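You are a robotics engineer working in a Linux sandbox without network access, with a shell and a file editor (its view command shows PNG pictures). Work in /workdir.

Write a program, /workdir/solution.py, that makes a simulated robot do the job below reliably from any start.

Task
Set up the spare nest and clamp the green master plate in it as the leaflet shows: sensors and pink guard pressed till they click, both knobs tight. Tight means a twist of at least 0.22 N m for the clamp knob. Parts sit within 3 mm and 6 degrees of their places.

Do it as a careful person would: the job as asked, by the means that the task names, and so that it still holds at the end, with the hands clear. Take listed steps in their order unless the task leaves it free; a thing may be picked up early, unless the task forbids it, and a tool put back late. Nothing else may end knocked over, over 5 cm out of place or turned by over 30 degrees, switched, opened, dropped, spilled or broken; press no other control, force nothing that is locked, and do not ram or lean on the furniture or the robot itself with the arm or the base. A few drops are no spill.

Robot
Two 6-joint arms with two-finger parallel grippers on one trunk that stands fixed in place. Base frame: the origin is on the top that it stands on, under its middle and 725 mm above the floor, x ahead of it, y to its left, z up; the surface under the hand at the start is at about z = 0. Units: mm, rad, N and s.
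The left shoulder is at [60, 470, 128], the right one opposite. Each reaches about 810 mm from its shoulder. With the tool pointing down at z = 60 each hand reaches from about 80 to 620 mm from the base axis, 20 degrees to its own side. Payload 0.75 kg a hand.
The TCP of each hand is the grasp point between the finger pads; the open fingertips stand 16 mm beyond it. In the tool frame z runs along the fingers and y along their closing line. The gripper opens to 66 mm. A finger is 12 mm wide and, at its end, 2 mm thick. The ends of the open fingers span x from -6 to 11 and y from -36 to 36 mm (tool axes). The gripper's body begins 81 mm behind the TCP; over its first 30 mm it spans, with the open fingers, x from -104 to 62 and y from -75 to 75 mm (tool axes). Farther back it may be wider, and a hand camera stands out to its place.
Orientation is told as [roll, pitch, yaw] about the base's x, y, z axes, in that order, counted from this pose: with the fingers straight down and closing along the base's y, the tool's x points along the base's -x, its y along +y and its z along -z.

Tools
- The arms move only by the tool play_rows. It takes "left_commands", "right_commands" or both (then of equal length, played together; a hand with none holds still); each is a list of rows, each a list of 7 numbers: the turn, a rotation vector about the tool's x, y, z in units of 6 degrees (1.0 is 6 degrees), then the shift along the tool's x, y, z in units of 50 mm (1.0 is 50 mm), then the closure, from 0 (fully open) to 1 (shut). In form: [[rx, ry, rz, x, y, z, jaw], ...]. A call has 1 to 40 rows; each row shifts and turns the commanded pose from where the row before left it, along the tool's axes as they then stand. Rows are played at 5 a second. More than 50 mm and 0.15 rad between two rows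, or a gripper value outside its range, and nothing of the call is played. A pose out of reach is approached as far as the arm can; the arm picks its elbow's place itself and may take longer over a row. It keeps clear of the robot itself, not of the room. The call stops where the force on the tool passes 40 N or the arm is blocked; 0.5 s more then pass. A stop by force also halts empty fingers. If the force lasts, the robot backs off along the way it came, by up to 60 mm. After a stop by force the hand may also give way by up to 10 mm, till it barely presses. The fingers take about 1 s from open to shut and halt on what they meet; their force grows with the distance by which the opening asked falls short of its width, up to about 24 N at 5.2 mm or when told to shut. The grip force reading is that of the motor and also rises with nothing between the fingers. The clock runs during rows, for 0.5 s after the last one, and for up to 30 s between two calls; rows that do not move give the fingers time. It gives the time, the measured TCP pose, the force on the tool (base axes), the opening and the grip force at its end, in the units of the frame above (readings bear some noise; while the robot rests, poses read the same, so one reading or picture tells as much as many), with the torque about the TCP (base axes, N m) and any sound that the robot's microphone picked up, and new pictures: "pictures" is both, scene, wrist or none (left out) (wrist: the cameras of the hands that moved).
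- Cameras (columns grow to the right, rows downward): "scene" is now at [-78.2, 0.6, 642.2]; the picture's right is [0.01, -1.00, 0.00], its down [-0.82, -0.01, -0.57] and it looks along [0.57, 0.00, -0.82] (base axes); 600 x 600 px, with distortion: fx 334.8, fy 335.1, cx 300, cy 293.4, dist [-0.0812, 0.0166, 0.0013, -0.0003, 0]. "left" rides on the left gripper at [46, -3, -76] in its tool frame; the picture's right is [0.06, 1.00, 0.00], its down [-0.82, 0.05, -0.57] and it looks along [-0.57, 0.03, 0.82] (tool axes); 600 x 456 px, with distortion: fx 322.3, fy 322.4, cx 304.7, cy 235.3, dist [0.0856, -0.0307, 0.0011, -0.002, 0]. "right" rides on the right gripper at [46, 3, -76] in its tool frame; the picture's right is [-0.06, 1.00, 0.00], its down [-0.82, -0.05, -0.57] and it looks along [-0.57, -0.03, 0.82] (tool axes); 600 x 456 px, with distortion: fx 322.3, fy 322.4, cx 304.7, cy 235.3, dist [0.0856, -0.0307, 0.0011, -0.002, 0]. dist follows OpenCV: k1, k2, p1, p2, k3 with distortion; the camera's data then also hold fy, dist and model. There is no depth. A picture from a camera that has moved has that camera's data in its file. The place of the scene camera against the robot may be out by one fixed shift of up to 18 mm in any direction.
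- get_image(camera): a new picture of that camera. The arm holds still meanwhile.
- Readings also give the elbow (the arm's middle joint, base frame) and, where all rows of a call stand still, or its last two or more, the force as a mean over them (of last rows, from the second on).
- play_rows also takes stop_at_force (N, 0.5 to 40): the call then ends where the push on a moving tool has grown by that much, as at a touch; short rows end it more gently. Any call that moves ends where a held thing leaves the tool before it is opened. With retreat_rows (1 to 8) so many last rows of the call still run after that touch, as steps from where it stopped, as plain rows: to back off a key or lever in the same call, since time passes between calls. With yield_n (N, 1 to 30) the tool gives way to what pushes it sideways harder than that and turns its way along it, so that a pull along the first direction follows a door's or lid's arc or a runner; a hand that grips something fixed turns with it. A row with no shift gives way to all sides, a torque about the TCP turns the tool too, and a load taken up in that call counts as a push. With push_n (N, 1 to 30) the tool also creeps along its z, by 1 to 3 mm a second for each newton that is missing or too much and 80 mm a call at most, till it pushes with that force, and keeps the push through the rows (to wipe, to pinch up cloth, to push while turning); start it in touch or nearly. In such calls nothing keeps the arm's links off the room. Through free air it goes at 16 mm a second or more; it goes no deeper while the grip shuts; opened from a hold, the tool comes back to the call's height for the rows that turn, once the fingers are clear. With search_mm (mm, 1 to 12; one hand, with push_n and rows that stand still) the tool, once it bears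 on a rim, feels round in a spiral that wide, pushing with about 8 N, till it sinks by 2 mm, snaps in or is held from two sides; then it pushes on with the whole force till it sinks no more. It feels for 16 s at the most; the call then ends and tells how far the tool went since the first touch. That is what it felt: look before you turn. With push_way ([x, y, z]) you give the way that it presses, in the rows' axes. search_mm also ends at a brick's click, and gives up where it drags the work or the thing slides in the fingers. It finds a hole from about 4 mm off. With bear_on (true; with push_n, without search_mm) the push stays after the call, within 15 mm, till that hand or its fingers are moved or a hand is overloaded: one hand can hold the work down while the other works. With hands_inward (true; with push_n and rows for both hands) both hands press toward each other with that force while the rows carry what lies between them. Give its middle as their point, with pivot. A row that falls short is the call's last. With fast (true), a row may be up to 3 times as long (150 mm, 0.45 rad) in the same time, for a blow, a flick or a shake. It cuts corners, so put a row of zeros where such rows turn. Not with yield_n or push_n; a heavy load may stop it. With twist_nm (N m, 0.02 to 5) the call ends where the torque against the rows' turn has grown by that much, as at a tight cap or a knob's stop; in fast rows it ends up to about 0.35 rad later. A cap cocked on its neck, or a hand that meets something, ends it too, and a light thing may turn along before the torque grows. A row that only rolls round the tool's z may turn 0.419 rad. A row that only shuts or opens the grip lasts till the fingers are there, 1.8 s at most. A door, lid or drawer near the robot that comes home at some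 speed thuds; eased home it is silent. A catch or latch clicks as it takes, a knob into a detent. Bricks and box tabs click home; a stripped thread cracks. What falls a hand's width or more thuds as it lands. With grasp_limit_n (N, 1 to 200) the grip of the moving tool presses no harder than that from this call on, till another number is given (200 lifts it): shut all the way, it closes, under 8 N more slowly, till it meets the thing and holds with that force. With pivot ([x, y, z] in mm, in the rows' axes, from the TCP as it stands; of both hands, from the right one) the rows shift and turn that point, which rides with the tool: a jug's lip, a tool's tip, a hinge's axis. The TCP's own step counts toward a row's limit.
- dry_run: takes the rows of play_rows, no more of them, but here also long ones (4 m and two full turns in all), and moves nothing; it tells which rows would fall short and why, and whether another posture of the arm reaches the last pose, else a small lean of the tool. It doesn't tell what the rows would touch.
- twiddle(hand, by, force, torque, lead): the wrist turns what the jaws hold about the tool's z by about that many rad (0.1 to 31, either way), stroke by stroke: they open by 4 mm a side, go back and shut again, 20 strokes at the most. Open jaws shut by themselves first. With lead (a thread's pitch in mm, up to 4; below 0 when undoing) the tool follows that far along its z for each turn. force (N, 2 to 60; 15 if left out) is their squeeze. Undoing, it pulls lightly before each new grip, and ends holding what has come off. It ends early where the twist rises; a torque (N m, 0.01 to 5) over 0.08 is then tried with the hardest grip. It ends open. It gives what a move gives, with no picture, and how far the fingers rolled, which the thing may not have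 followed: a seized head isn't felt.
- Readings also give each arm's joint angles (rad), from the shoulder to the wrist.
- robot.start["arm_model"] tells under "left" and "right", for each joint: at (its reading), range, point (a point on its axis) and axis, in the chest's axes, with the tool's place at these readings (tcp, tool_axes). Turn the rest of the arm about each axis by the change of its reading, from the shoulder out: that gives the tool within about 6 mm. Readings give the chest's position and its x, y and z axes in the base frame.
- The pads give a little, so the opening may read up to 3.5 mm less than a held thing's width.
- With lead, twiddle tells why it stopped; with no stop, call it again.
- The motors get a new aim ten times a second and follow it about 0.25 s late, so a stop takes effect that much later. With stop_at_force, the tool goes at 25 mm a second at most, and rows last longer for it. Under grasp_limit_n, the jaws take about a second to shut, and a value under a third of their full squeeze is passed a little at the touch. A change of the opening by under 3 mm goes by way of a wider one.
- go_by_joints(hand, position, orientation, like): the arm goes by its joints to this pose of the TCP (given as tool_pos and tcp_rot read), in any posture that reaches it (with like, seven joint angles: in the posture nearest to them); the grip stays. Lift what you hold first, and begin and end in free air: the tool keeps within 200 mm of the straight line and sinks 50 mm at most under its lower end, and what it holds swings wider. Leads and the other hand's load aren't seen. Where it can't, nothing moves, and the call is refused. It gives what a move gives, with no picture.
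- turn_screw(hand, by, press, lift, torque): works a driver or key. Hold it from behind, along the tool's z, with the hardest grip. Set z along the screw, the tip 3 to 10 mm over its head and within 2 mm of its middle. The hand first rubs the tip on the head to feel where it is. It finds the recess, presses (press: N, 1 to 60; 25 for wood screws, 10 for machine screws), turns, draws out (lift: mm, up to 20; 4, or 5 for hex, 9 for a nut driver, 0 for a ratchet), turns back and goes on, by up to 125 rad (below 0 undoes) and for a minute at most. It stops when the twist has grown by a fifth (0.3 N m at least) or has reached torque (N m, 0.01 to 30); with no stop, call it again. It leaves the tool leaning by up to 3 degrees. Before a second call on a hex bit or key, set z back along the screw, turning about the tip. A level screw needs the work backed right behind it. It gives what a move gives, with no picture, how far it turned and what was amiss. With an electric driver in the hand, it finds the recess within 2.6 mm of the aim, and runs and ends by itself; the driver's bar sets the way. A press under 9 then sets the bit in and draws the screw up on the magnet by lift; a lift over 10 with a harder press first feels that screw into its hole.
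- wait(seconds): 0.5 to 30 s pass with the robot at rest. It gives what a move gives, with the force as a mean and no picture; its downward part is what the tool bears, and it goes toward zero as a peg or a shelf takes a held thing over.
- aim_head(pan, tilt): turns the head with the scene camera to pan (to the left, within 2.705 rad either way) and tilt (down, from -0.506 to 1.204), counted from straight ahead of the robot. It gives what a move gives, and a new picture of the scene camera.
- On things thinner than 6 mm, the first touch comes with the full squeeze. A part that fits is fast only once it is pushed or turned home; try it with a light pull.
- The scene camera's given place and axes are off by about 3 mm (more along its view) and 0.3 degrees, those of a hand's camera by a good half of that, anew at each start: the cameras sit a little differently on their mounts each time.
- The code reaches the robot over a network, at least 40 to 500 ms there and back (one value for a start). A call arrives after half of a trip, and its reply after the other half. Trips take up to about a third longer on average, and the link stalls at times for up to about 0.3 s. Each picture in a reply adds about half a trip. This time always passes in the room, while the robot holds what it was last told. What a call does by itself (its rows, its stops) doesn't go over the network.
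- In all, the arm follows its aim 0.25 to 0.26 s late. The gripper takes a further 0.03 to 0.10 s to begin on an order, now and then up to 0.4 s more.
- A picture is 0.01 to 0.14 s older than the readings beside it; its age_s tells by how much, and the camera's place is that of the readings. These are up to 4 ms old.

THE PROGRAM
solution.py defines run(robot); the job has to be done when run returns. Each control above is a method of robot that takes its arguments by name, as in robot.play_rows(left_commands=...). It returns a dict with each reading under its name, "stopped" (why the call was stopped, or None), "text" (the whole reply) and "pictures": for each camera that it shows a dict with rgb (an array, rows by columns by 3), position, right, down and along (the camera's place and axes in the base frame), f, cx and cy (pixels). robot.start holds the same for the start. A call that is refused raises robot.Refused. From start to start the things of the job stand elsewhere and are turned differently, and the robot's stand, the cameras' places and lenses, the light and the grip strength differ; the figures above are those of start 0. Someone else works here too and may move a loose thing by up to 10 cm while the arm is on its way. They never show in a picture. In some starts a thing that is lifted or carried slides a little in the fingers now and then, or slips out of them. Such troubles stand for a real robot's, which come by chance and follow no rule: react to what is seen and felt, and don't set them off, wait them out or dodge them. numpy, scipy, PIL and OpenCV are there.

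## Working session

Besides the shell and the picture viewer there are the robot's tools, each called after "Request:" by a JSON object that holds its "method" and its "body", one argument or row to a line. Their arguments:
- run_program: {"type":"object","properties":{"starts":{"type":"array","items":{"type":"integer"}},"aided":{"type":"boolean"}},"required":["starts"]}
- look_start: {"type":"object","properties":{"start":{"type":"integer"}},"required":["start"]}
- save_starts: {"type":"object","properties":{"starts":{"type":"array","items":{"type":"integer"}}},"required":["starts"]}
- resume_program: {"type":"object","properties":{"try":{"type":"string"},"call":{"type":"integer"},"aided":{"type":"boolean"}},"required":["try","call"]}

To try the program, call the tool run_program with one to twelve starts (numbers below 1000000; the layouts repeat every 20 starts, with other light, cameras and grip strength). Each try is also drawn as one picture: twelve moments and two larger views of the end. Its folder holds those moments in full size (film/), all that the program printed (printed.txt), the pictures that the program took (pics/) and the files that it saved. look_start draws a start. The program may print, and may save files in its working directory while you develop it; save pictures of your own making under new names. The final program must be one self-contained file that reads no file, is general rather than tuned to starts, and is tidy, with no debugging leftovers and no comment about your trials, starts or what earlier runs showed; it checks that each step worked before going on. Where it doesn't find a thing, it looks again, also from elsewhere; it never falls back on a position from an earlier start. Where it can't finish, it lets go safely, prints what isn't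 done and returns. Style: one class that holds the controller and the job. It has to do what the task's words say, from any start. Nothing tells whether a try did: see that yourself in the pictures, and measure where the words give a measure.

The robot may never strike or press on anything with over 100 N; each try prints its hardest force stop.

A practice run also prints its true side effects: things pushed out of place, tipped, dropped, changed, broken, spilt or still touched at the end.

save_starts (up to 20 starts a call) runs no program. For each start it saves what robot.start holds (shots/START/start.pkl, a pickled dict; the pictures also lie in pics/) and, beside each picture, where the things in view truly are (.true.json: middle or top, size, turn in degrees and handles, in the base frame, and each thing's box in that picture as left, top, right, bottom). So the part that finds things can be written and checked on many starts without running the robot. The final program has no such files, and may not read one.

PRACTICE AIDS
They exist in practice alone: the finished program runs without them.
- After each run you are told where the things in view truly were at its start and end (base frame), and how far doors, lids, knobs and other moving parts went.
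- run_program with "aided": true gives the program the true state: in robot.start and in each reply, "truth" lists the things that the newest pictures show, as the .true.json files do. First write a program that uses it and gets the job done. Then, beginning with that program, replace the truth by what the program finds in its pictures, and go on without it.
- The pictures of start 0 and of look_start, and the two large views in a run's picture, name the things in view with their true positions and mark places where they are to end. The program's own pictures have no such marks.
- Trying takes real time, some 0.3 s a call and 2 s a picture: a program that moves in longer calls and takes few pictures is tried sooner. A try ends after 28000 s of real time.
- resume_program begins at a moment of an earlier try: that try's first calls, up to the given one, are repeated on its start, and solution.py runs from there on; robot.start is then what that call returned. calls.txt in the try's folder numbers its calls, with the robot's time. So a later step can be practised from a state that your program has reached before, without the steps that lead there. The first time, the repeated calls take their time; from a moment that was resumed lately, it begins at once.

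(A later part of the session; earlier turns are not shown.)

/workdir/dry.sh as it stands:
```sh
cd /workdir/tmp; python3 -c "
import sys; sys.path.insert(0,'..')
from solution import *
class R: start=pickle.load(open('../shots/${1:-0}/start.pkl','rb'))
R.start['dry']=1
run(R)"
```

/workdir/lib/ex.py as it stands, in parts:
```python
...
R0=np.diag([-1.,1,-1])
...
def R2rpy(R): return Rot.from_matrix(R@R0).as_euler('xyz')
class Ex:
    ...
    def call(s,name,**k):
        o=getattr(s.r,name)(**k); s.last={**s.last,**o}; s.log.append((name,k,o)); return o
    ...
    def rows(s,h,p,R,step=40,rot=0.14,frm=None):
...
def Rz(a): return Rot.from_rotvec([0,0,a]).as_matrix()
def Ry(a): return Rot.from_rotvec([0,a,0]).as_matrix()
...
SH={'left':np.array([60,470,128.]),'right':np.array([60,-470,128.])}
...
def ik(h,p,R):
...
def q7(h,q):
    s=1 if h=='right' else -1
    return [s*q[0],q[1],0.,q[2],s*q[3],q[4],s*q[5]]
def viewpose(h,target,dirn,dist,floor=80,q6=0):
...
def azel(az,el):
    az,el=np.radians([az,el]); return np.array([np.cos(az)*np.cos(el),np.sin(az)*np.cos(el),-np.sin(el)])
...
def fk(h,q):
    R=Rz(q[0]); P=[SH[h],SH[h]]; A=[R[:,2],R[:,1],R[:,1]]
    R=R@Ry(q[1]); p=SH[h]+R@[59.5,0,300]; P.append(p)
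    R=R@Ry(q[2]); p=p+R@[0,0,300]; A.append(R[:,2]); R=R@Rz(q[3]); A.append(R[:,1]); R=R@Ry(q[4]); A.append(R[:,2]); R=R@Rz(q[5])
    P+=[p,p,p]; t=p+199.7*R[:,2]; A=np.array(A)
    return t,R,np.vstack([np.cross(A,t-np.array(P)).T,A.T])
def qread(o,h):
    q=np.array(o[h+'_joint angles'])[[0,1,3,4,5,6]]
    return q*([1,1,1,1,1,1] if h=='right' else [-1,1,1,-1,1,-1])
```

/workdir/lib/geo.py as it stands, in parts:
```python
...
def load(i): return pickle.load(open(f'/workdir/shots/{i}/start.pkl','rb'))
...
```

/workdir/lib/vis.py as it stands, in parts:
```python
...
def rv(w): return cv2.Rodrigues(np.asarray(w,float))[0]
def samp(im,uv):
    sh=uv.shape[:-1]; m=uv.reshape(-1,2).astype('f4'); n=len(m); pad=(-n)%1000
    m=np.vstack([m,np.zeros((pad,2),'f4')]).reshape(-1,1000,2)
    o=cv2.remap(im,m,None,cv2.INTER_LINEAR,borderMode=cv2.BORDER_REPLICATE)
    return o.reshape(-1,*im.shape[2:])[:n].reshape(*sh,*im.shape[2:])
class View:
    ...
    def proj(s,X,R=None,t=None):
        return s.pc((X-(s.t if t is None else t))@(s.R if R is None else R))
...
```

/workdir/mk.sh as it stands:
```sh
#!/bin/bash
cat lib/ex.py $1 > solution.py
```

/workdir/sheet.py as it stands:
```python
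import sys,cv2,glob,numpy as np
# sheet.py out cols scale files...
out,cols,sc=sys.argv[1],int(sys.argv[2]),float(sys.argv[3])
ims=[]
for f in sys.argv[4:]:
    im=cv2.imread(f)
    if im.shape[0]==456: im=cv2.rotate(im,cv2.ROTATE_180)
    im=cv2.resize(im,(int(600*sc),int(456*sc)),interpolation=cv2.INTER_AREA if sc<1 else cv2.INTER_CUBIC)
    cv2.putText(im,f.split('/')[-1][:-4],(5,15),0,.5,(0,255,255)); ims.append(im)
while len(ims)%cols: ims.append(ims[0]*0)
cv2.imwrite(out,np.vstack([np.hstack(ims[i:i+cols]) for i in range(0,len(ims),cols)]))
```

```bash
cd /workdir; cat > tmp/err.py <<'EOF'
import sys; sys.path.insert(0,'tmp')
from ba import *
from ex import *
np.set_printoptions(precision=2)
V,x=pickle.load(open('tmp/V2.pkl','rb'))
def grav(h,q):
    p,R,J=fk(h,q); w=p-199.7*R[:,2]; e=SH[h]+Rz(q[0])@Ry(q[1])@[59.5,0,300]
    A=J[3:].T; g=np.array([0,0,-9.81e-3]); tau=np.zeros(6)
    ms=[(0.8,SH[h]*.3+e*.7,1),(0.9,(e+w)/2,2),(0.9,w+R[:,2]*90,5)]; O=[SH[h],SH[h],e,w,w,w]
    for m,c,last in ms:
        for j in range(last+1): tau[j]+=A[j]@np.cross(c-O[j],m*g)
    return tau
for h in('right','left'):
  S=[v for v in V if v.h==h]
  for name,sig in dict(off=[.05]*6+[1e-6]*6+[1e-3]*3+[1e-6]*3+[1e-3]*3,offcam=[.05]*6+[1e-6]*6+[2]*3+[.003]*3+[1e-3]*3,offcamnest=[.05]*6+[1e-6]*6+[2]*3+[.003]*3+[5]*3,tool=[.05]*6+[1e-6]*6+[20]*3+[.1]*3+[5]*3,flex=[.05]*6+[.01]*6+[2]*3+[.003]*3+[5]*3,all=[.05]*6+[.01]*6+[20]*3+[.1]*3+[5]*3).items():
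    sig=np.array(sig)
    def f(z):
        z=z*sig;o=[]
        for v in S:
            q=qread(v.o,h); p,R,_=fk(h,q); p2,R2,_=fk(h,q+z[:6]+z[6:12]*grav(h,q))
            ct=R.T@(v.t0-p); cR=R.T@v.R0
            Rc=R2@rv(z[15:18])@cR; t=p2+R2@(ct+z[12:15])+z[18:21]
            tc=cR.T@(-ct)
            o.append(np.r_[(t+Rc@tc-v.t-v.R@tc)/.4,Rot.from_matrix(Rc@v.R.T).as_rotvec()/.003])
        return np.r_[np.concatenate(o),z/sig]
    r=least_squares(f,np.zeros(21)); e=r.fun[:-21].reshape(-1,6); z=r.x*sig
    print(h,name,'rms',e[:,:3].std(0)*.4,np.degrees(e[:,3:].std(0)*.003),'dq',np.degrees(z[:6]),'flex',np.degrees(z[7:11]),'cam',z[12:15],np.degrees(z[15:18]),'nest',z[18:])
EOF
python3 tmp/err.py
```

```text
right off rms [1.37 2.04 1.32] [0.26 0.35 0.12] dq [-2.71 -1.07  1.41  5.13 -1.63 -1.01] flex [ 0.  0.  0. -0.] cam [-0. -0.  0.] [ 0. -0.  0.] nest [-0. -0. -0.]
right offcam rms [1.25 1.05 1.46] [0.32 0.31 0.1 ] dq [-2.56 -1.11  0.69  5.3  -0.91 -0.76] flex [0. 0. 0. 0.] cam [-0.94 -2.5   4.21] [ 0.04 -0.23  0.01] nest [-0. -0. -0.]
right offcamnest rms [0.28 0.52 1.11] [0.29 0.3  0.12] dq [-1.62 -0.22 -0.21  5.42 -1.42  0.16] flex [0. 0. 0. 0.] cam [-1.25 -0.21  0.15] [0.11 0.03 0.  ] nest [  4.52 -10.63  -0.56]
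right tool rms [0.29 0.52 1.1 ] [0.29 0.31 0.13] dq [-1.64 -0.22 -0.21  5.44 -1.44 -0.58] flex [0. 0. 0. 0.] cam [-1.35  0.39  0.19] [0.15 0.05 0.72] nest [  4.37 -10.65  -0.5 ]
right flex rms [0.25 0.42 1.01] [0.17 0.2  0.12] dq [-1.67 -0.33 -4.37  5.37 -1.42  0.14] flex [ 0.01  1.06  0.25 -0.52] cam [-1.91 -0.52  0.6 ] [0.12 0.16 0.01] nest [  3.51 -10.5   -0.89]
right all rms [0.27 0.42 1.  ] [0.17 0.2  0.12] dq [-1.7  -0.36 -4.49  5.38 -1.47 -0.47] flex [ 0.01  1.09  0.35 -0.52] cam [-2.12 -0.05  0.79] [0.17 0.23 0.59] nest [  3.22 -10.52  -0.77]
left off rms [1.5  1.64 1.08] [0.16 0.09 0.06] dq [ 1.    1.79 -2.99 -1.45  0.03 -2.  ] flex [-0.  0.  0.  0.] cam [-0.  0. -0.] [-0. -0. -0.] nest [ 0. -0.  0.]
left offcam rms [1.05 1.06 1.17] [0.12 0.07 0.06] dq [ 0.79  1.78 -2.56 -1.58 -0.21 -2.19] flex [-0.  0. -0.  0.] cam [-1.06  1.95 -2.39] [-0.12 -0.13 -0.01] nest [ 0. -0.  0.]
left offcamnest rms [0.53 0.33 0.39] [0.11 0.06 0.06] dq [ 0.46 -0.03 -0.36 -1.59 -0.57 -2.51] flex [0. 0. 0. 0.] cam [ 0.42  0.67 -1.7 ] [-0.08 -0.14 -0.01] nest [ 9.55 -5.09 -2.53]
left tool rms [0.52 0.33 0.38] [0.11 0.07 0.06] dq [ 0.43  0.03 -0.43 -1.62 -0.5  -1.11] flex [ 0.  0.  0. -0.] cam [ 0.49 -0.59 -2.02] [-0.11 -0.22 -1.44] nest [ 9.72 -4.8  -2.85]
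left flex rms [0.47 0.3  0.35] [0.11 0.07 0.06] dq [ 0.52 -0.79 -0.19 -1.6  -0.54 -2.45] flex [0.06 0.02 0.41 0.12] cam [ 0.55  0.53 -1.35] [-0.12 -0.12 -0.01] nest [10.3  -6.37 -3.19]
left all rms [0.46 0.3  0.35] [0.1  0.07 0.07] dq [ 0.52 -0.83 -0.04 -1.65 -0.48 -0.99] flex [ 0.07 -0.02  0.34  0.01] cam [ 0.66 -0.83 -1.96] [-0.18 -0.2  -1.47] nest [10.56 -6.28 -3.92]
```

```bash
cd /workdir; cat >> lib/ex.py <<'EOF'
def grav(h,q):
    p,R,J=fk(h,q); w=p-199.7*R[:,2]; e=SH[h]+Rz(q[0])@Ry(q[1])@[59.5,0,300]
    A=J[3:].T; g=np.array([0,0,-9.81e-3]); tau=np.zeros(6)
    ms=[(0.8,SH[h]*.3+e*.7,1),(0.9,(e+w)/2,2),(0.9,w+R[:,2]*90,5)]; O=[SH[h],SH[h],e,w,w,w]
    for m,c,last in ms:
        for j in range(last+1): tau[j]+=A[j]@np.cross(c-O[j],m*g)
    return tau
EOF
cat > lib/plot.py <<'EOF'
import numpy as np,cv2
def panel(series,title='',w=420,h=300,line=False):
    im=np.full((h,w,3),255,np.uint8)
    X=np.concatenate([np.ravel(s[0]) for s in series]);Y=np.concatenate([np.ravel(s[1]) for s in series])
    x0,x1,y0,y1=X.min(),X.max()+1e-9,Y.min(),Y.max()+1e-9
    f=lambda x,y:(int(45+(x-x0)/(x1-x0)*(w-55)),int(h-25-(y-y0)/(y1-y0)*(h-45)))
    for t in np.linspace(0,1,5):
        y=y0+t*(y1-y0);x=x0+t*(x1-x0)
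        cv2.line(im,f(x0,y),f(x1,y),(225,)*3);cv2.putText(im,'%.3g'%y,(0,f(x0,y)[1]),0,.35,(0,0,0));cv2.putText(im,'%.3g'%x,(f(x,y0)[0]-15,h-8),0,.35,(0,0,0))
    C=[(200,0,0),(0,0,220),(0,150,0),(200,0,200),(0,150,200),(100,100,100),(200,150,0),(0,0,0)]
    for i,(x,y) in enumerate(series):
        P=[f(a,b) for a,b in zip(x,y)]
        for p in P: cv2.circle(im,p,2,C[i%8],-1)
        if line and P: cv2.polylines(im,[np.array(P)],False,C[i%8])
    cv2.putText(im,title,(50,12),0,.45,(0,0,0)); return im
def save(ps,cols,f='tmp/a.png'):
    ps=list(ps)+[ps[0]*0+255]*((-len(ps))%cols)
    cv2.imwrite(f,np.vstack([np.hstack(ps[i:i+cols]) for i in range(0,len(ps),cols)]))
EOF
cat > tmp/an4.py <<'EOF'
import sys; sys.path.insert(0,'lib')
from ex import *; from plot import *
S=[[] for j in range(6)]
for run in ('006_start0','006_start1'):
  rec=pickle.load(open(f'runs/{run}/rec.pkl','rb'))
  for h in('right','left'):
    D=[];prev=None
    for tag,T,o in rec:
        qc=ik(h,*T[h]); q=qread(o,h)
        if tag=='rand':
            a,A=prev[h];p,R=T[h];t=.85
            qb=ik(h,a+(p-a)*t,Rot.from_rotvec(Rot.from_matrix(R@A.T).as_rotvec()*t).as_matrix()@A)
            D.append([qc-q,grav(h,q),qc-qb,q])
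        prev=T
    D=np.array(D)
    for j in range(6):
        m=abs(D[:,2,j])>0.012
        S[j].append((D[m,1,j] if j in(1,2,4,3) else D[m,2,j],1000*D[m,0,j]))
save([panel(S[j],f'joint {j+1}') for j in range(6)],3)
EOF
python3 tmp/an4.py
```

```text
(no output)
```

View /workdir/tmp/a.png

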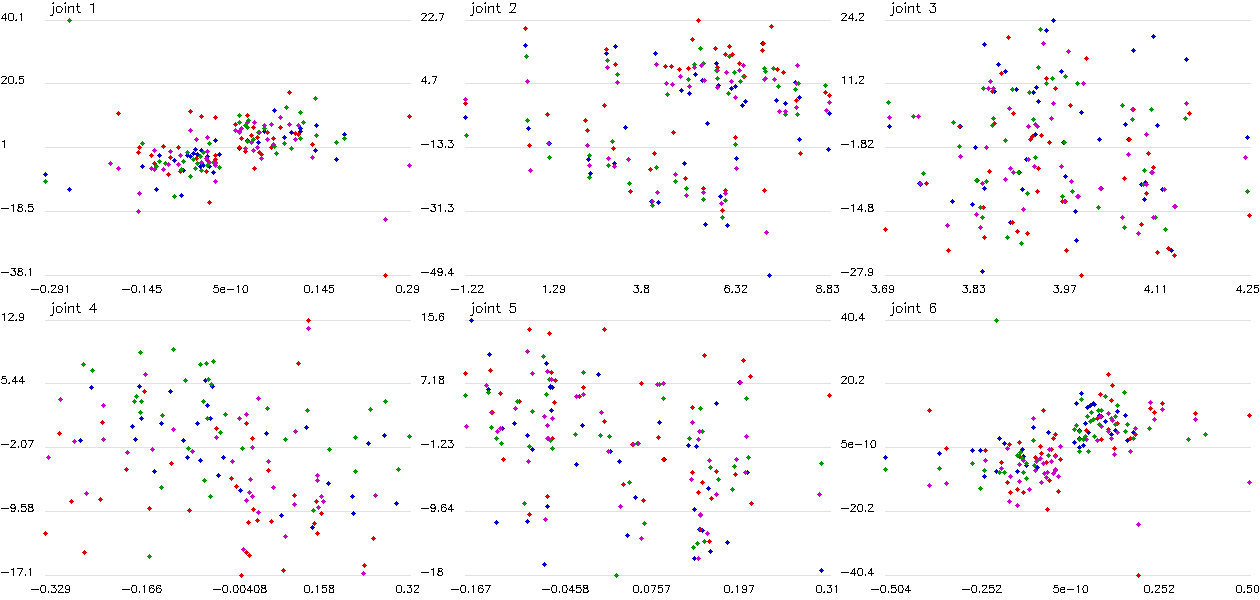

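```bash
cd /workdir; cat > exp/e4.py <<'EOF'
def run(robot):
    e=Ex(robot); rec=[]
    M=np.diag([1,-1,1.]); SG=np.array([-1,1,1,-1,1,-1.])
    def joints(q,n,tag):
        Q={'right':q,'left':q*SG}; rows={}
        for h in Q:
            p,R,_=fk(h,Q[h]); d=np.linalg.norm(p-e.cmd[h][0]); rows[h]=e.rows(h,p,R,d/n*1.001,9); e.cmd[h]=(p,R)
        o=e.call('play_rows',left_commands=rows['left'],right_commands=rows['right'])
        rec.append((tag,Q,o))
    for r,z,t,az in [(230,170,0,.5),(320,170,0,.2),(400,170,0,.5),(480,170,0,.3),(540,150,0,.5),(600,150,.3,.4),(660,150,.6,.3),(720,160,.85,.1),(500,170,.6,.3),(350,170,.6,.3),(420,170,-.4,.3)]:
        p=SH['right']*[1,1,0]+[r*np.cos(az),r*np.sin(az),z]; R=Rz(az)@Ry(-t)@Rz(0.3)@R0
        q=ik('right',p,R); print(q)
        if robot.start.get('dry'): continue
        for h,qq in (('right',q),('left',q*SG)):
            p,R,_=fk(h,qq); e.call('go_by_joints',hand=h,position=p.tolist(),orientation=R2rpy(R).tolist(),like=q7(h,qq)); e.cmd[h]=(p,R)
        d=np.array([1,-1,1,1,-1,1.])
        for s,n,tag in ((.06,4,'+'),(.07,1,'+'),(.075,1,'+'),(0,4,'-'),(-.01,1,'-'),(-.015,1,'-')):
            joints(q+d*s,n,tag)
    pickle.dump(rec,open('rec.pkl','wb'))
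    if abs(robot.start['pictures']['scene']['f']-334.8)>.01: return
    G=np.array([350,-90,260.]); b=viewpose('left',G+[0,0,70],azel(-75,8),270); print(b[1],b[3])
    if robot.start.get('dry'): return
    e.call('go_by_joints',hand='left',position=b[1].tolist(),orientation=R2rpy(b[2]).tolist(),like=q7('left',b[3]))
    for yaw,jaw in ((15,0),(15,.7),(105,.7),(105,0),(60,.7)):
        R=Rz(np.radians(yaw))@R0
        e.call('go_by_joints',hand='right',position=G.tolist(),orientation=R2rpy(R).tolist(),like=q7('right',ik('right',G,R)))
        e.call('play_rows',right_commands=[[0]*6+[jaw]]*3,left_commands=[[0]*7]*3,pictures='wrist')
    for jaw in (.3,.5,.85,1):
        e.call('play_rows',right_commands=[[0]*6+[jaw]]*3,pictures='wrist')
    e.log=e.log[-16:]; e.save()
EOF
./mk.sh exp/e4.py; ./dry.sh
```

```text
[ 0.5   -0.408  2.171  0.     1.379 -0.3  ]
[ 0.2   -0.108  1.891  0.     1.359 -0.3  ]
[ 0.5    0.15   1.575  0.     1.417 -0.3  ]
[ 0.3    0.434  1.156  0.     1.552 -0.3  ]
[ 0.5    0.717  0.738  0.     1.687 -0.3  ]
[ 0.4    0.718  0.767  0.     1.357 -0.3  ]
[ 0.3    0.746  0.802  0.     0.994 -0.3  ]
[ 0.1    0.891  0.608 -0.     0.793 -0.3  ]
[ 0.3    0.133  1.716 -0.     0.692 -0.3  ]
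[ 0.3   -0.351  2.245  0.     0.647 -0.3  ]
[ 0.3    0.508  1.087  0.     1.946 -0.3  ]
[304.157  88.236 336.736] [-0.987 -0.102  1.486 -0.039  1.051  0.454]
```

Request:
{"method": "run_program", "body": {
  "starts": [0,3,6,9,12]
}}

```text
start 0: the program ran to its end; ended at 140 s after 103 calls; force stops 4, the hardest at 79 N; side effects: none; picture: runs/007_start0/film.png
truly, at the start (base frame, mm): nest pin middle [276.0, -388.0, 29.0], turned 64.0 degrees; nest pin middle [235.0, -103.0, 29.0], turned 138.0 degrees; nest pin middle [329.0, -303.0, 29.0], turned 164.0 degrees; guide post middle [533.0, -311.0, 41.0], turned -90.0 degrees; guide post middle [533.0, -369.0, 41.0], turned -90.0 degrees; long rest block middle [322.0, -223.0, 25.0], turned 94.0 degrees; medium rest block middle [286.0, -473.0, 25.0], turned 49.0 degrees; short rest block middle [619.0, -430.0, 25.0], turned -171.0 degrees; clamp pillar middle [183.0, -129.0, 22.0], turned 99.0 degrees; clamp finger middle [92.0, -129.0, 5.0], turned -132.0 degrees; brass collar middle [505.0, -500.0, 5.0], turned -103.0 degrees; clamp pillar middle [191.0, 154.0, 22.0], turned 174.0 degrees; clamp finger middle [119.0, -275.0, 5.0], turned 72.0 degrees; brass collar middle [667.0, -221.0, 5.0], turned 161.0 degrees; green master plate middle [366.0, 380.0, 48.0], turned -90.0 degrees; orange sensor middle [326.0, -403.0, 23.0], turned -132.0 degrees
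truly, at the end (base frame, mm): nest pin middle [276.0, -388.0, 29.0], turned 64.0 degrees; nest pin middle [235.0, -103.0, 29.0], turned 138.0 degrees; nest pin middle [329.0, -303.0, 29.0], turned 164.0 degrees; guide post middle [533.0, -311.0, 41.0], turned -90.0 degrees; guide post middle [533.0, -369.0, 41.0], turned -90.0 degrees; long rest block middle [322.0, -223.0, 25.0], turned 94.0 degrees; medium rest block middle [286.0, -473.0, 25.0], turned 49.0 degrees; short rest block middle [619.0, -430.0, 25.0], turned -171.0 degrees; clamp pillar middle [183.0, -129.0, 22.0], turned 99.0 degrees; clamp finger middle [92.0, -129.0, 5.0], turned -132.0 degrees; brass collar middle [505.0, -500.0, 5.0], turned -103.0 degrees; clamp pillar middle [191.0, 154.0, 22.0], turned 174.0 degrees; clamp finger middle [119.0, -275.0, 5.0], turned 72.0 degrees; brass collar middle [667.0, -221.0, 5.0], turned 161.0 degrees; green master plate middle [366.0, 380.0, 48.0], turned -90.0 degrees; orange sensor middle [326.0, -403.0, 23.0], turned -132.0 degrees
[ 0.5   -0.408  2.171  0.     1.379 -0.3  ]
[ 0.2   -0.108  1.891  0.     1.359 -0.3  ]
[ 0.5    0.15   1.575  0.     1.417 -0.3  ]
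[ 0.3    0.434  1.156  0.     1.552 -0.3  ]
[ 0.5    0.717  0.738  0.     1.687 -0.3  ]
[ 0.4    0.718  0.767  0.     1.357 -0.3  ]
[ 0.3    0.746  0.802  0.     0.994 -0.3  ]
[ 0.1    0.891  0.608 -0.     0.793 -0.3  ]
[ 0.3    0.133  1.716 -0.     0.692 -0.3  ]
[ 0.3   -0.351  2.245  0.     0.647 -0.3  ]
[ 0.3    0.508  1.087  0.     1.946 -0.3  ]
[304.157  88.236 336.736] [-0.987 -0.102  1.486 -0.039  1.051  0.454]

start 3: the program ran to its end; ended at 114 s after 88 calls; force stops 4, the hardest at 70 N; side effects: none; picture: runs/007_start3/film.png
truly, at the start (base frame, mm): nest pin middle [355.0, -260.0, 29.0], turned -97.0 degrees; nest pin middle [158.0, -124.0, 29.0], turned -54.0 degrees; nest pin middle [380.0, -407.0, 29.0], turned -102.0 degrees; guide post middle [533.0, -311.0, 41.0], turned -90.0 degrees; guide post middle [533.0, -369.0, 41.0], turned -90.0 degrees; long rest block middle [337.0, -182.0, 25.0], turned 95.0 degrees; medium rest block middle [556.0, -434.0, 25.0], turned -155.0 degrees; short rest block middle [190.0, -411.0, 25.0], turned 132.0 degrees; clamp pillar middle [358.0, -336.0, 22.0], turned -151.0 degrees; clamp finger middle [188.0, -185.0, 5.0], turned -26.0 degrees; brass collar middle [159.0, -291.0, 5.0], turned 15.0 degrees; clamp pillar middle [110.0, -40.0, 22.0], turned 173.0 degrees; clamp finger middle [201.0, 40.0, 5.0], turned 55.0 degrees; brass collar middle [384.0, -476.0, 5.0], turned 52.0 degrees; green master plate middle [366.0, 380.0, 48.0], turned -90.0 degrees; orange sensor middle [386.0, -178.0, 23.0], turned -77.0 degrees
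truly, at the end (base frame, mm): nest pin middle [355.0, -260.0, 29.0], turned -97.0 degrees; nest pin middle [158.0, -124.0, 29.0], turned -54.0 degrees; nest pin middle [380.0, -407.0, 29.0], turned -102.0 degrees; guide post middle [533.0, -311.0, 41.0], turned -90.0 degrees; guide post middle [533.0, -369.0, 41.0], turned -90.0 degrees; long rest block middle [337.0, -182.0, 25.0], turned 95.0 degrees; medium rest block middle [556.0, -434.0, 25.0], turned -155.0 degrees; short rest block middle [190.0, -411.0, 25.0], turned 132.0 degrees; clamp pillar middle [358.0, -336.0, 22.0], turned -151.0 degrees; clamp finger middle [188.0, -185.0, 5.0], turned -26.0 degrees; brass collar middle [159.0, -291.0, 5.0], turned 15.0 degrees; clamp pillar middle [110.0, -40.0, 22.0], turned 173.0 degrees; clamp finger middle [201.0, 40.0, 5.0], turned 55.0 degrees; brass collar middle [384.0, -476.0, 5.0], turned 52.0 degrees; green master plate middle [366.0, 380.0, 48.0], turned -90.0 degrees; orange sensor middle [386.0, -178.0, 23.0], turned -77.0 degrees
[ 0.5   -0.408  2.171  0.     1.379 -0.3  ]
[ 0.2   -0.108  1.891  0.     1.359 -0.3  ]
[ 0.5    0.15   1.575  0.     1.417 -0.3  ]
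[ 0.3    0.434  1.156  0.     1.552 -0.3  ]
[ 0.5    0.717  0.738  0.     1.687 -0.3  ]
[ 0.4    0.718  0.767  0.     1.357 -0.3  ]
[ 0.3    0.746  0.802  0.     0.994 -0.3  ]
[ 0.1    0.891  0.608 -0.     0.793 -0.3  ]
[ 0.3    0.133  1.716 -0.     0.692 -0.3  ]
[ 0.3   -0.351  2.245  0.     0.647 -0.3  ]
[ 0.3    0.508  1.087  0.     1.946 -0.3  ]

start 6: the program ran to its end; ended at 120 s after 88 calls; force stops 4, the hardest at 70 N; side effects: none; picture: runs/007_start6/film.png
truly, at the start (base frame, mm): nest pin middle [580.0, -191.0, 29.0], turned 156.0 degrees; nest pin middle [219.0, -165.0, 29.0], turned -109.0 degrees; nest pin middle [342.0, -180.0, 29.0], turned -110.0 degrees; guide post middle [533.0, -311.0, 41.0], turned -90.0 degrees; guide post middle [533.0, -369.0, 41.0], turned -90.0 degrees; long rest block middle [375.0, -396.0, 25.0], turned -16.0 degrees; medium rest block middle [213.0, -450.0, 25.0], turned -67.0 degrees; short rest block middle [478.0, -517.0, 25.0], turned -177.0 degrees; clamp pillar middle [133.0, -354.0, 22.0], turned -172.0 degrees; clamp finger middle [170.0, 49.0, 5.0], turned 53.0 degrees; brass collar middle [303.0, -354.0, 5.0], turned -118.0 degrees; clamp pillar middle [48.0, -178.0, 22.0], turned 27.0 degrees; clamp finger middle [266.0, -223.0, 5.0], turned 17.0 degrees; brass collar middle [276.0, -308.0, 5.0], turned -99.0 degrees; green master plate middle [366.0, 380.0, 48.0], turned -90.0 degrees; orange sensor middle [446.0, -144.0, 23.0], turned 90.0 degrees
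truly, at the end (base frame, mm): nest pin middle [580.0, -191.0, 29.0], turned 156.0 degrees; nest pin middle [219.0, -165.0, 29.0], turned -109.0 degrees; nest pin middle [342.0, -180.0, 29.0], turned -110.0 degrees; guide post middle [533.0, -311.0, 41.0], turned -90.0 degrees; guide post middle [533.0, -369.0, 41.0], turned -90.0 degrees; long rest block middle [375.0, -396.0, 25.0], turned -16.0 degrees; medium rest block middle [213.0, -450.0, 25.0], turned -67.0 degrees; short rest block middle [478.0, -517.0, 25.0], turned -177.0 degrees; clamp pillar middle [133.0, -354.0, 22.0], turned -172.0 degrees; clamp finger middle [170.0, 49.0, 5.0], turned 53.0 degrees; brass collar middle [303.0, -354.0, 5.0], turned -118.0 degrees; clamp pillar middle [48.0, -178.0, 22.0], turned 27.0 degrees; clamp finger middle [266.0, -223.0, 5.0], turned 17.0 degrees; brass collar middle [276.0, -308.0, 5.0], turned -99.0 degrees; green master plate middle [366.0, 380.0, 48.0], turned -90.0 degrees; orange sensor middle [446.0, -144.0, 23.0], turned 90.0 degrees
[ 0.5   -0.408  2.171  0.     1.379 -0.3  ]
[ 0.2   -0.108  1.891  0.     1.359 -0.3  ]
[ 0.5    0.15   1.575  0.     1.417 -0.3  ]
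[ 0.3    0.434  1.156  0.     1.552 -0.3  ]
[ 0.5    0.717  0.738  0.     1.687 -0.3  ]
[ 0.4    0.718  0.767  0.     1.357 -0.3  ]
[ 0.3    0.746  0.802  0.     0.994 -0.3  ]
[ 0.1    0.891  0.608 -0.     0.793 -0.3  ]
[ 0.3    0.133  1.716 -0.     0.692 -0.3  ]
[ 0.3   -0.351  2.245  0.     0.647 -0.3  ]
[ 0.3    0.508  1.087  0.     1.946 -0.3  ]

start 9: the program ran to its end; ended at 119 s after 88 calls; force stops 4, the hardest at 65 N; side effects: none; picture: runs/007_start9/film.png
truly, at the start (base frame, mm): nest pin middle [660.0, -170.0, 29.0], turned -157.0 degrees; nest pin middle [348.0, -271.0, 29.0], turned 170.0 degrees; nest pin middle [659.0, -328.0, 29.0], turned 47.0 degrees; guide post middle [533.0, -311.0, 41.0], turned -90.0 degrees; guide post middle [533.0, -369.0, 41.0], turned -90.0 degrees; long rest block middle [110.0, 66.0, 25.0], turned 85.0 degrees; medium rest block middle [154.0, -116.0, 25.0], turned 153.0 degrees; short rest block middle [393.0, -446.0, 25.0], turned -91.0 degrees; clamp pillar middle [55.0, -177.0, 22.0], turned 76.0 degrees; clamp finger middle [216.0, -469.0, 5.0], turned 176.0 degrees; brass collar middle [266.0, -194.0, 5.0], turned -155.0 degrees; clamp pillar middle [271.0, -412.0, 22.0], turned -173.0 degrees; clamp finger middle [342.0, -183.0, 5.0], turned -142.0 degrees; brass collar middle [513.0, -435.0, 5.0], turned 9.0 degrees; green master plate middle [366.0, 380.0, 48.0], turned -90.0 degrees; orange sensor middle [332.0, -393.0, 23.0], turned 149.0 degrees
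truly, at the end (base frame, mm): nest pin middle [660.0, -170.0, 29.0], turned -157.0 degrees; nest pin middle [348.0, -271.0, 29.0], turned 170.0 degrees; nest pin middle [659.0, -328.0, 29.0], turned 47.0 degrees; guide post middle [533.0, -311.0, 41.0], turned -90.0 degrees; guide post middle [533.0, -369.0, 41.0], turned -90.0 degrees; long rest block middle [110.0, 66.0, 25.0], turned 85.0 degrees; medium rest block middle [154.0, -116.0, 25.0], turned 153.0 degrees; short rest block middle [393.0, -446.0, 25.0], turned -91.0 degrees; clamp pillar middle [55.0, -177.0, 22.0], turned 76.0 degrees; clamp finger middle [216.0, -469.0, 5.0], turned 176.0 degrees; brass collar middle [266.0, -194.0, 5.0], turned -155.0 degrees; clamp pillar middle [271.0, -412.0, 22.0], turned -173.0 degrees; clamp finger middle [342.0, -183.0, 5.0], turned -142.0 degrees; brass collar middle [513.0, -435.0, 5.0], turned 9.0 degrees; green master plate middle [366.0, 380.0, 48.0], turned -90.0 degrees; orange sensor middle [332.0, -393.0, 23.0], turned 149.0 degrees
[ 0.5   -0.408  2.171  0.     1.379 -0.3  ]
[ 0.2   -0.108  1.891  0.     1.359 -0.3  ]
[ 0.5    0.15   1.575  0.     1.417 -0.3  ]
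[ 0.3    0.434  1.156  0.     1.552 -0.3  ]
[ 0.5    0.717  0.738  0.     1.687 -0.3  ]
[ 0.4    0.718  0.767  0.     1.357 -0.3  ]
[ 0.3    0.746  0.802  0.     0.994 -0.3  ]
[ 0.1    0.891  0.608 -0.     0.793 -0.3  ]
[ 0.3    0.133  1.716 -0.     0.692 -0.3  ]
[ 0.3   -0.351  2.245  0.     0.647 -0.3  ]
[ 0.3    0.508  1.087  0.     1.946 -0.3  ]

start 12: the program ran to its end; ended at 121 s after 88 calls; force stops 5, the hardest at 95 N; side effects: none; picture: runs/007_start12/film.png
truly, at the start (base frame, mm): nest pin middle [339.0, -451.0, 29.0], turned -73.0 degrees; nest pin middle [238.0, -135.0, 29.0], turned -166.0 degrees; nest pin middle [338.0, -271.0, 29.0], turned -123.0 degrees; guide post middle [533.0, -311.0, 41.0], turned -90.0 degrees; guide post middle [533.0, -369.0, 41.0], turned -90.0 degrees; long rest block middle [398.0, -355.0, 25.0], turned -104.0 degrees; medium rest block middle [436.0, -483.0, 25.0], turned -176.0 degrees; short rest block middle [651.0, -345.0, 25.0], turned 121.0 degrees; clamp pillar middle [372.0, -179.0, 22.0], turned 85.0 degrees; clamp finger middle [165.0, -196.0, 5.0], turned 102.0 degrees; brass collar middle [352.0, -318.0, 5.0], turned -98.0 degrees; clamp pillar middle [254.0, -310.0, 22.0], turned 116.0 degrees; clamp finger middle [55.0, -286.0, 5.0], turned 94.0 degrees; brass collar middle [264.0, -240.0, 5.0], turned -128.0 degrees; green master plate middle [366.0, 380.0, 48.0], turned -90.0 degrees; orange sensor middle [244.0, -64.0, 23.0], turned 49.0 degrees
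truly, at the end (base frame, mm): nest pin middle [339.0, -451.0, 29.0], turned -73.0 degrees; nest pin middle [238.0, -135.0, 29.0], turned -166.0 degrees; nest pin middle [338.0, -271.0, 29.0], turned -123.0 degrees; guide post middle [533.0, -311.0, 41.0], turned -90.0 degrees; guide post middle [533.0, -369.0, 41.0], turned -90.0 degrees; long rest block middle [398.0, -355.0, 25.0], turned -104.0 degrees; medium rest block middle [436.0, -483.0, 25.0], turned -176.0 degrees; short rest block middle [651.0, -345.0, 25.0], turned 121.0 degrees; clamp pillar middle [372.0, -179.0, 22.0], turned 85.0 degrees; clamp finger middle [165.0, -196.0, 5.0], turned 102.0 degrees; brass collar middle [352.0, -318.0, 5.0], turned -98.0 degrees; clamp pillar middle [254.0, -310.0, 22.0], turned 116.0 degrees; clamp finger middle [55.0, -286.0, 5.0], turned 94.0 degrees; brass collar middle [264.0, -240.0, 5.0], turned -128.0 degrees; green master plate middle [366.0, 380.0, 48.0], turned -90.0 degrees; orange sensor middle [244.0, -64.0, 23.0], turned 49.0 degrees
[ 0.5   -0.408  2.171  0.     1.379 -0.3  ]
[ 0.2   -0.108  1.891  0.     1.359 -0.3  ]
[ 0.5    0.15   1.575  0.     1.417 -0.3  ]
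[ 0.3    0.434  1.156  0.     1.552 -0.3  ]
[ 0.5    0.717  0.738  0.     1.687 -0.3  ]
[ 0.4    0.718  0.767  0.     1.357 -0.3  ]
[ 0.3    0.746  0.802  0.     0.994 -0.3  ]
[ 0.1    0.891  0.608 -0.     0.793 -0.3  ]
[ 0.3    0.133  1.716 -0.     0.692 -0.3  ]
[ 0.3   -0.351  2.245  0.     0.647 -0.3  ]
[ 0.3    0.508  1.087  0.     1.946 -0.3  ]
```

```bash
cd /workdir; ls -l --time-style=full-iso runs/007_start*/rec.pkl | cut -c35-; cat > tmp/an5.py <<'EOF'
import sys,glob; sys.path.insert(0,'lib')
from ex import *; from plot import *
S=[[] for j in range(6)]
for run in sorted(glob.glob('runs/007_*')):
  rec=pickle.load(open(f'{run}/rec.pkl','rb'))
  D=[]
  for i,(tag,Q,o) in enumerate(rec):
    for h in('right','left'):
      q=qread(o,h); sg=np.ones(6) if h=='right' else np.array([-1,1,1,-1,1,-1.])
      if i%3: D.append([(Q[h]-q)*sg,grav(h,q)*sg,q*sg,np.full(6,i//6+(i%6)/12)])
  D=np.array(D)
  for j in range(6): S[j].append((D[:,1,j] if j in(1,2,4) else D[:,3,j],1000*D[:,0,j]))
save([panel(S[j],f'joint {j+1}') for j in range(6)],3)
EOF
python3 tmp/an5.py; python3 sheet.py tmp/b.png 3 1 $(ls runs/007_start0/pics/*left.png | tail -n +2) $(ls runs/007_start0/pics/*right.png | tail -n 4)
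```

```text
26-12-21 19:18:34.289490698 +0000 runs/007_start0/rec.pkl
26-12-21 19:18:58.184436352 +0000 runs/007_start12/rec.pkl
26-12-21 19:18:41.136435764 +0000 runs/007_start3/rec.pkl
26-12-21 19:18:39.118216790 +0000 runs/007_start6/rec.pkl
26-12-21 19:18:37.546133836 +0000 runs/007_start9/rec.pkl
```

View /workdir/tmp/a.png

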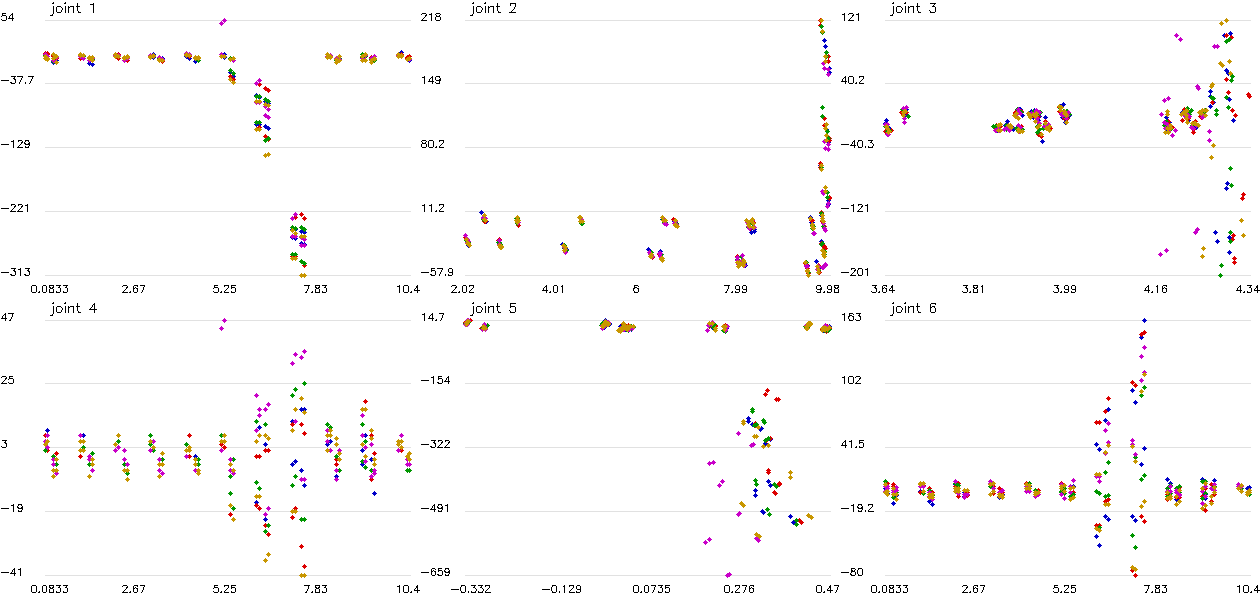

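View /workdir/tmp/b.png

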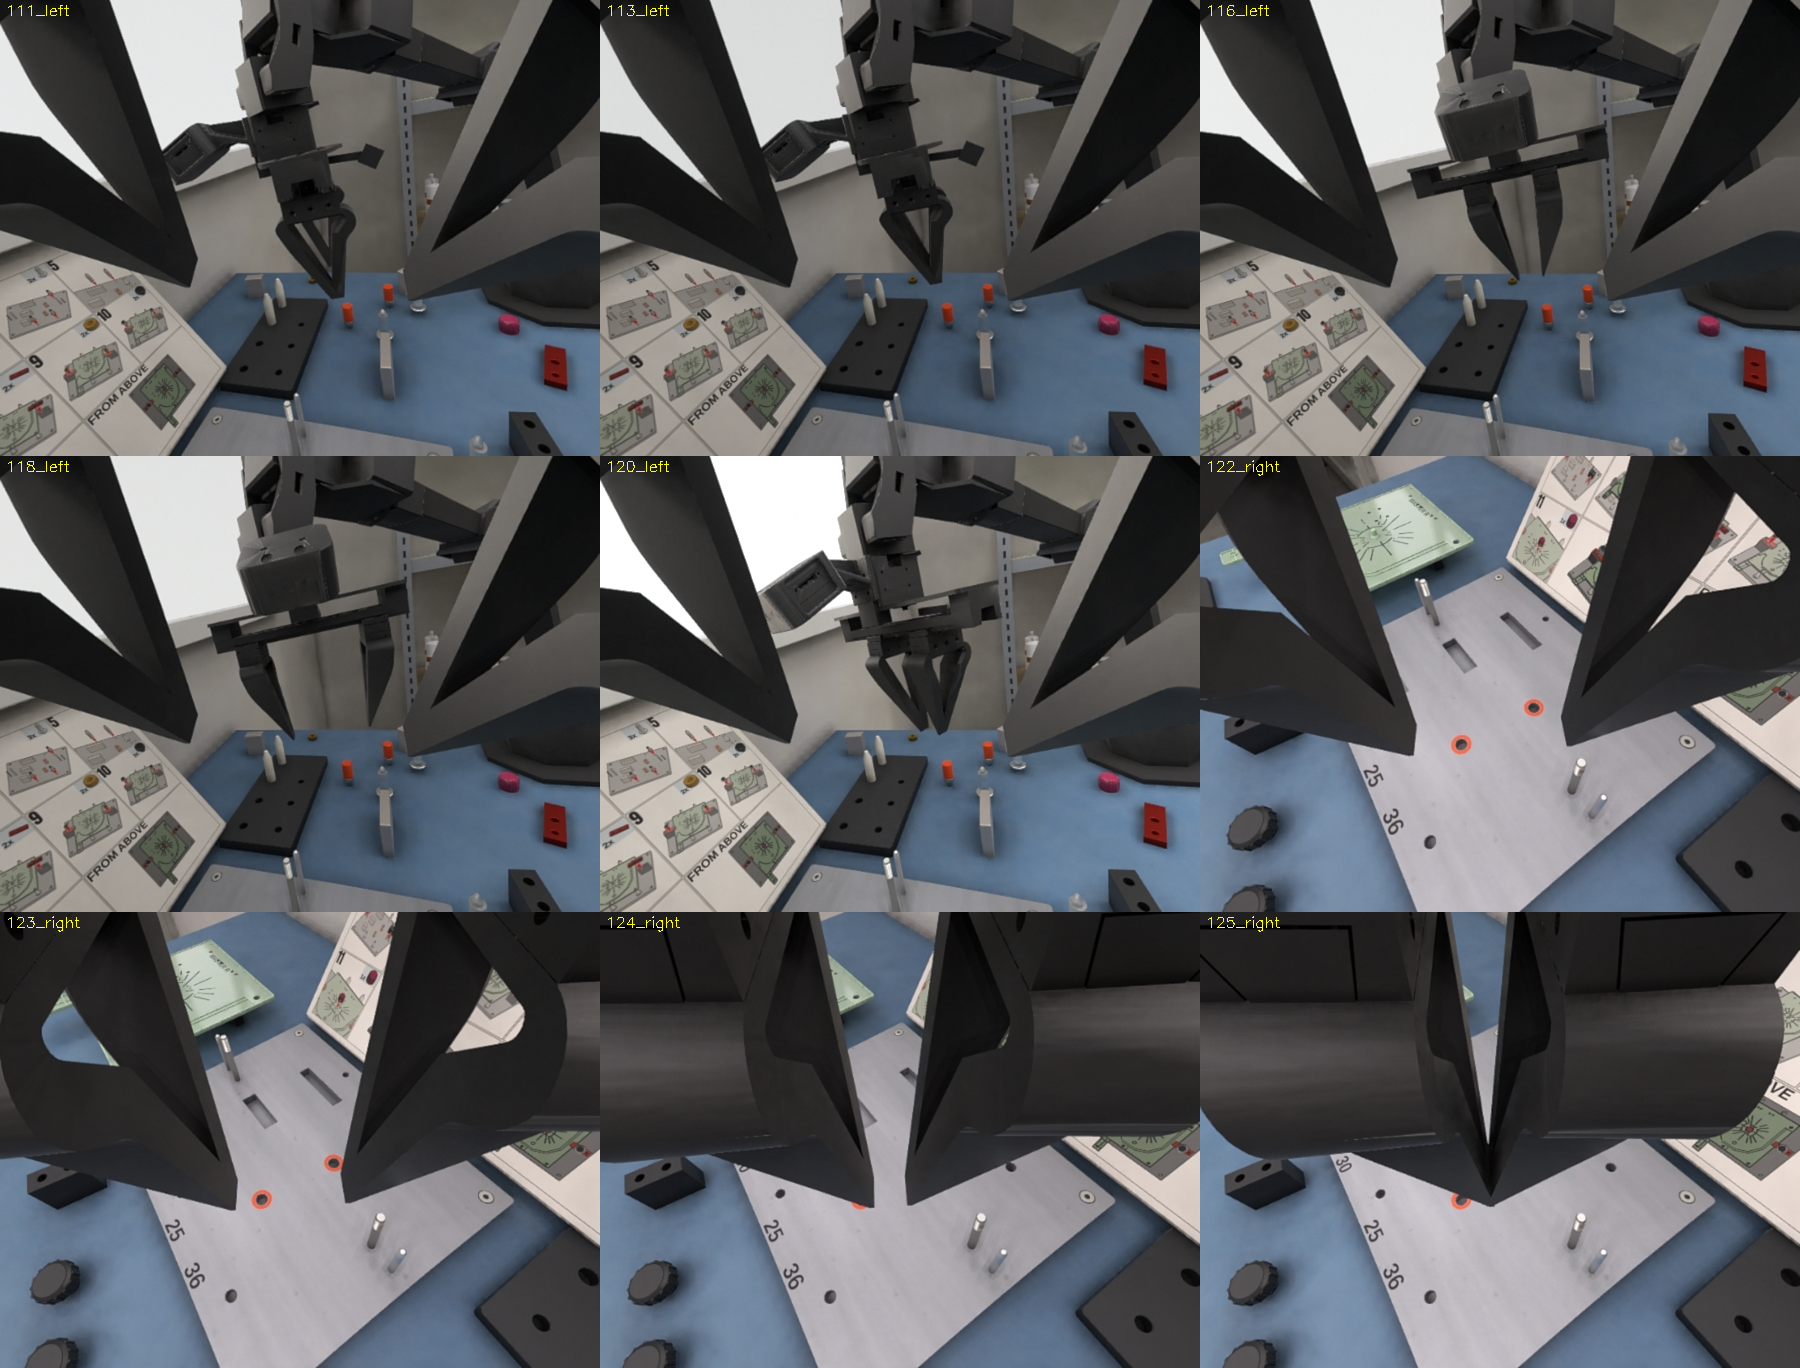

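```bash
cd /workdir; sed -i 's/      if i%3: D/      if i%3 and i\/\/6 not in (5,6,7): D/' tmp/an5.py; python3 tmp/an5.py; cat > tmp/grip.py <<'EOF'
import sys; sys.path.insert(0,'lib')
from ex import *; from vis import *
L=pickle.load(open('runs/007_start0/log.pkl','rb'))
cal={'right':(np.radians([-1.62,-0.22,-0.21,5.42,-1.42,0.16]),[4.52,-10.63,-0.56],[-1.25,-.2,.15]),'left':(np.radians([0.46,-0.03,-0.36,-1.59,-0.57,-2.51]),[9.55,-5.09,-2.53],[.42,.67,-1.7])}
def true(o,h):
    p,R,_=fk(h,qread(o,h)+cal[h][0]); return p+cal[h][1],R
out=[]
S=[o for n,a,o in L if 'left' in o.get('pictures',{})]
for o,ax in ((S[1],0),(S[2],1),(S[3],1)):
    v=View(o['pictures']['left']); p,R,_=fk('left',qread(o,'left')); p2,R2=true(o,'left')
    v.t=p2+R2@(R.T@(v.t-p)+cal['left'][2]); v.R=R2@R.T@v.R
    p,R=true(o,'right'); print(o['right_grip_width'],R.T@(v.t-p))
    a,z=np.meshgrid(np.arange(-130,130,.5),np.arange(-280,40,.5))
    im=samp(v.rgb[...,::-1].copy(),v.proj(p+a[...,None]*R[:,ax]+z[...,None]*R[:,2])); im=(255*(im/255.)**.5).astype('u1')
    for k in range(-120,130,20): cv2.line(im,((k+130)*2,0),((k+130)*2,640),(0,200,200)); cv2.putText(im,str(k),((k+130)*2-12,635),0,.35,(0,0,255))
    for k in range(-260,40,20): cv2.line(im,(0,(k+280)*2),(520,(k+280)*2),(0,200,200)); cv2.putText(im,str(k),(0,(k+280)*2),0,.35,(0,0,255))
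    out.append(im)
cv2.imwrite('tmp/b.png',np.hstack(out))
print([(a['right_commands'][0][6],o['right_grip_width'],o['right_grasp_force']) for n,a,o in L if n=='play_rows'])
EOF
python3 tmp/grip.py
```

```text
20.0 [ 13.112 265.942 -95.672]
20.0 [-265.633   12.951  -94.547]
65.8 [-265.926   11.988  -94.274]
[(0.0, 66.0, 0.0), (0, 66.0, 0.1), (0.7, 20.0, 0.1), (0.7, 20.0, 0.1), (0, 65.8, 0.1), (0.7, 20.1, 0.1), (0.3, 45.8, 0.2), (0.5, 33.0, 0.1), (0.85, 9.8, 0.1), (1, 0.0, 18.9)]
```

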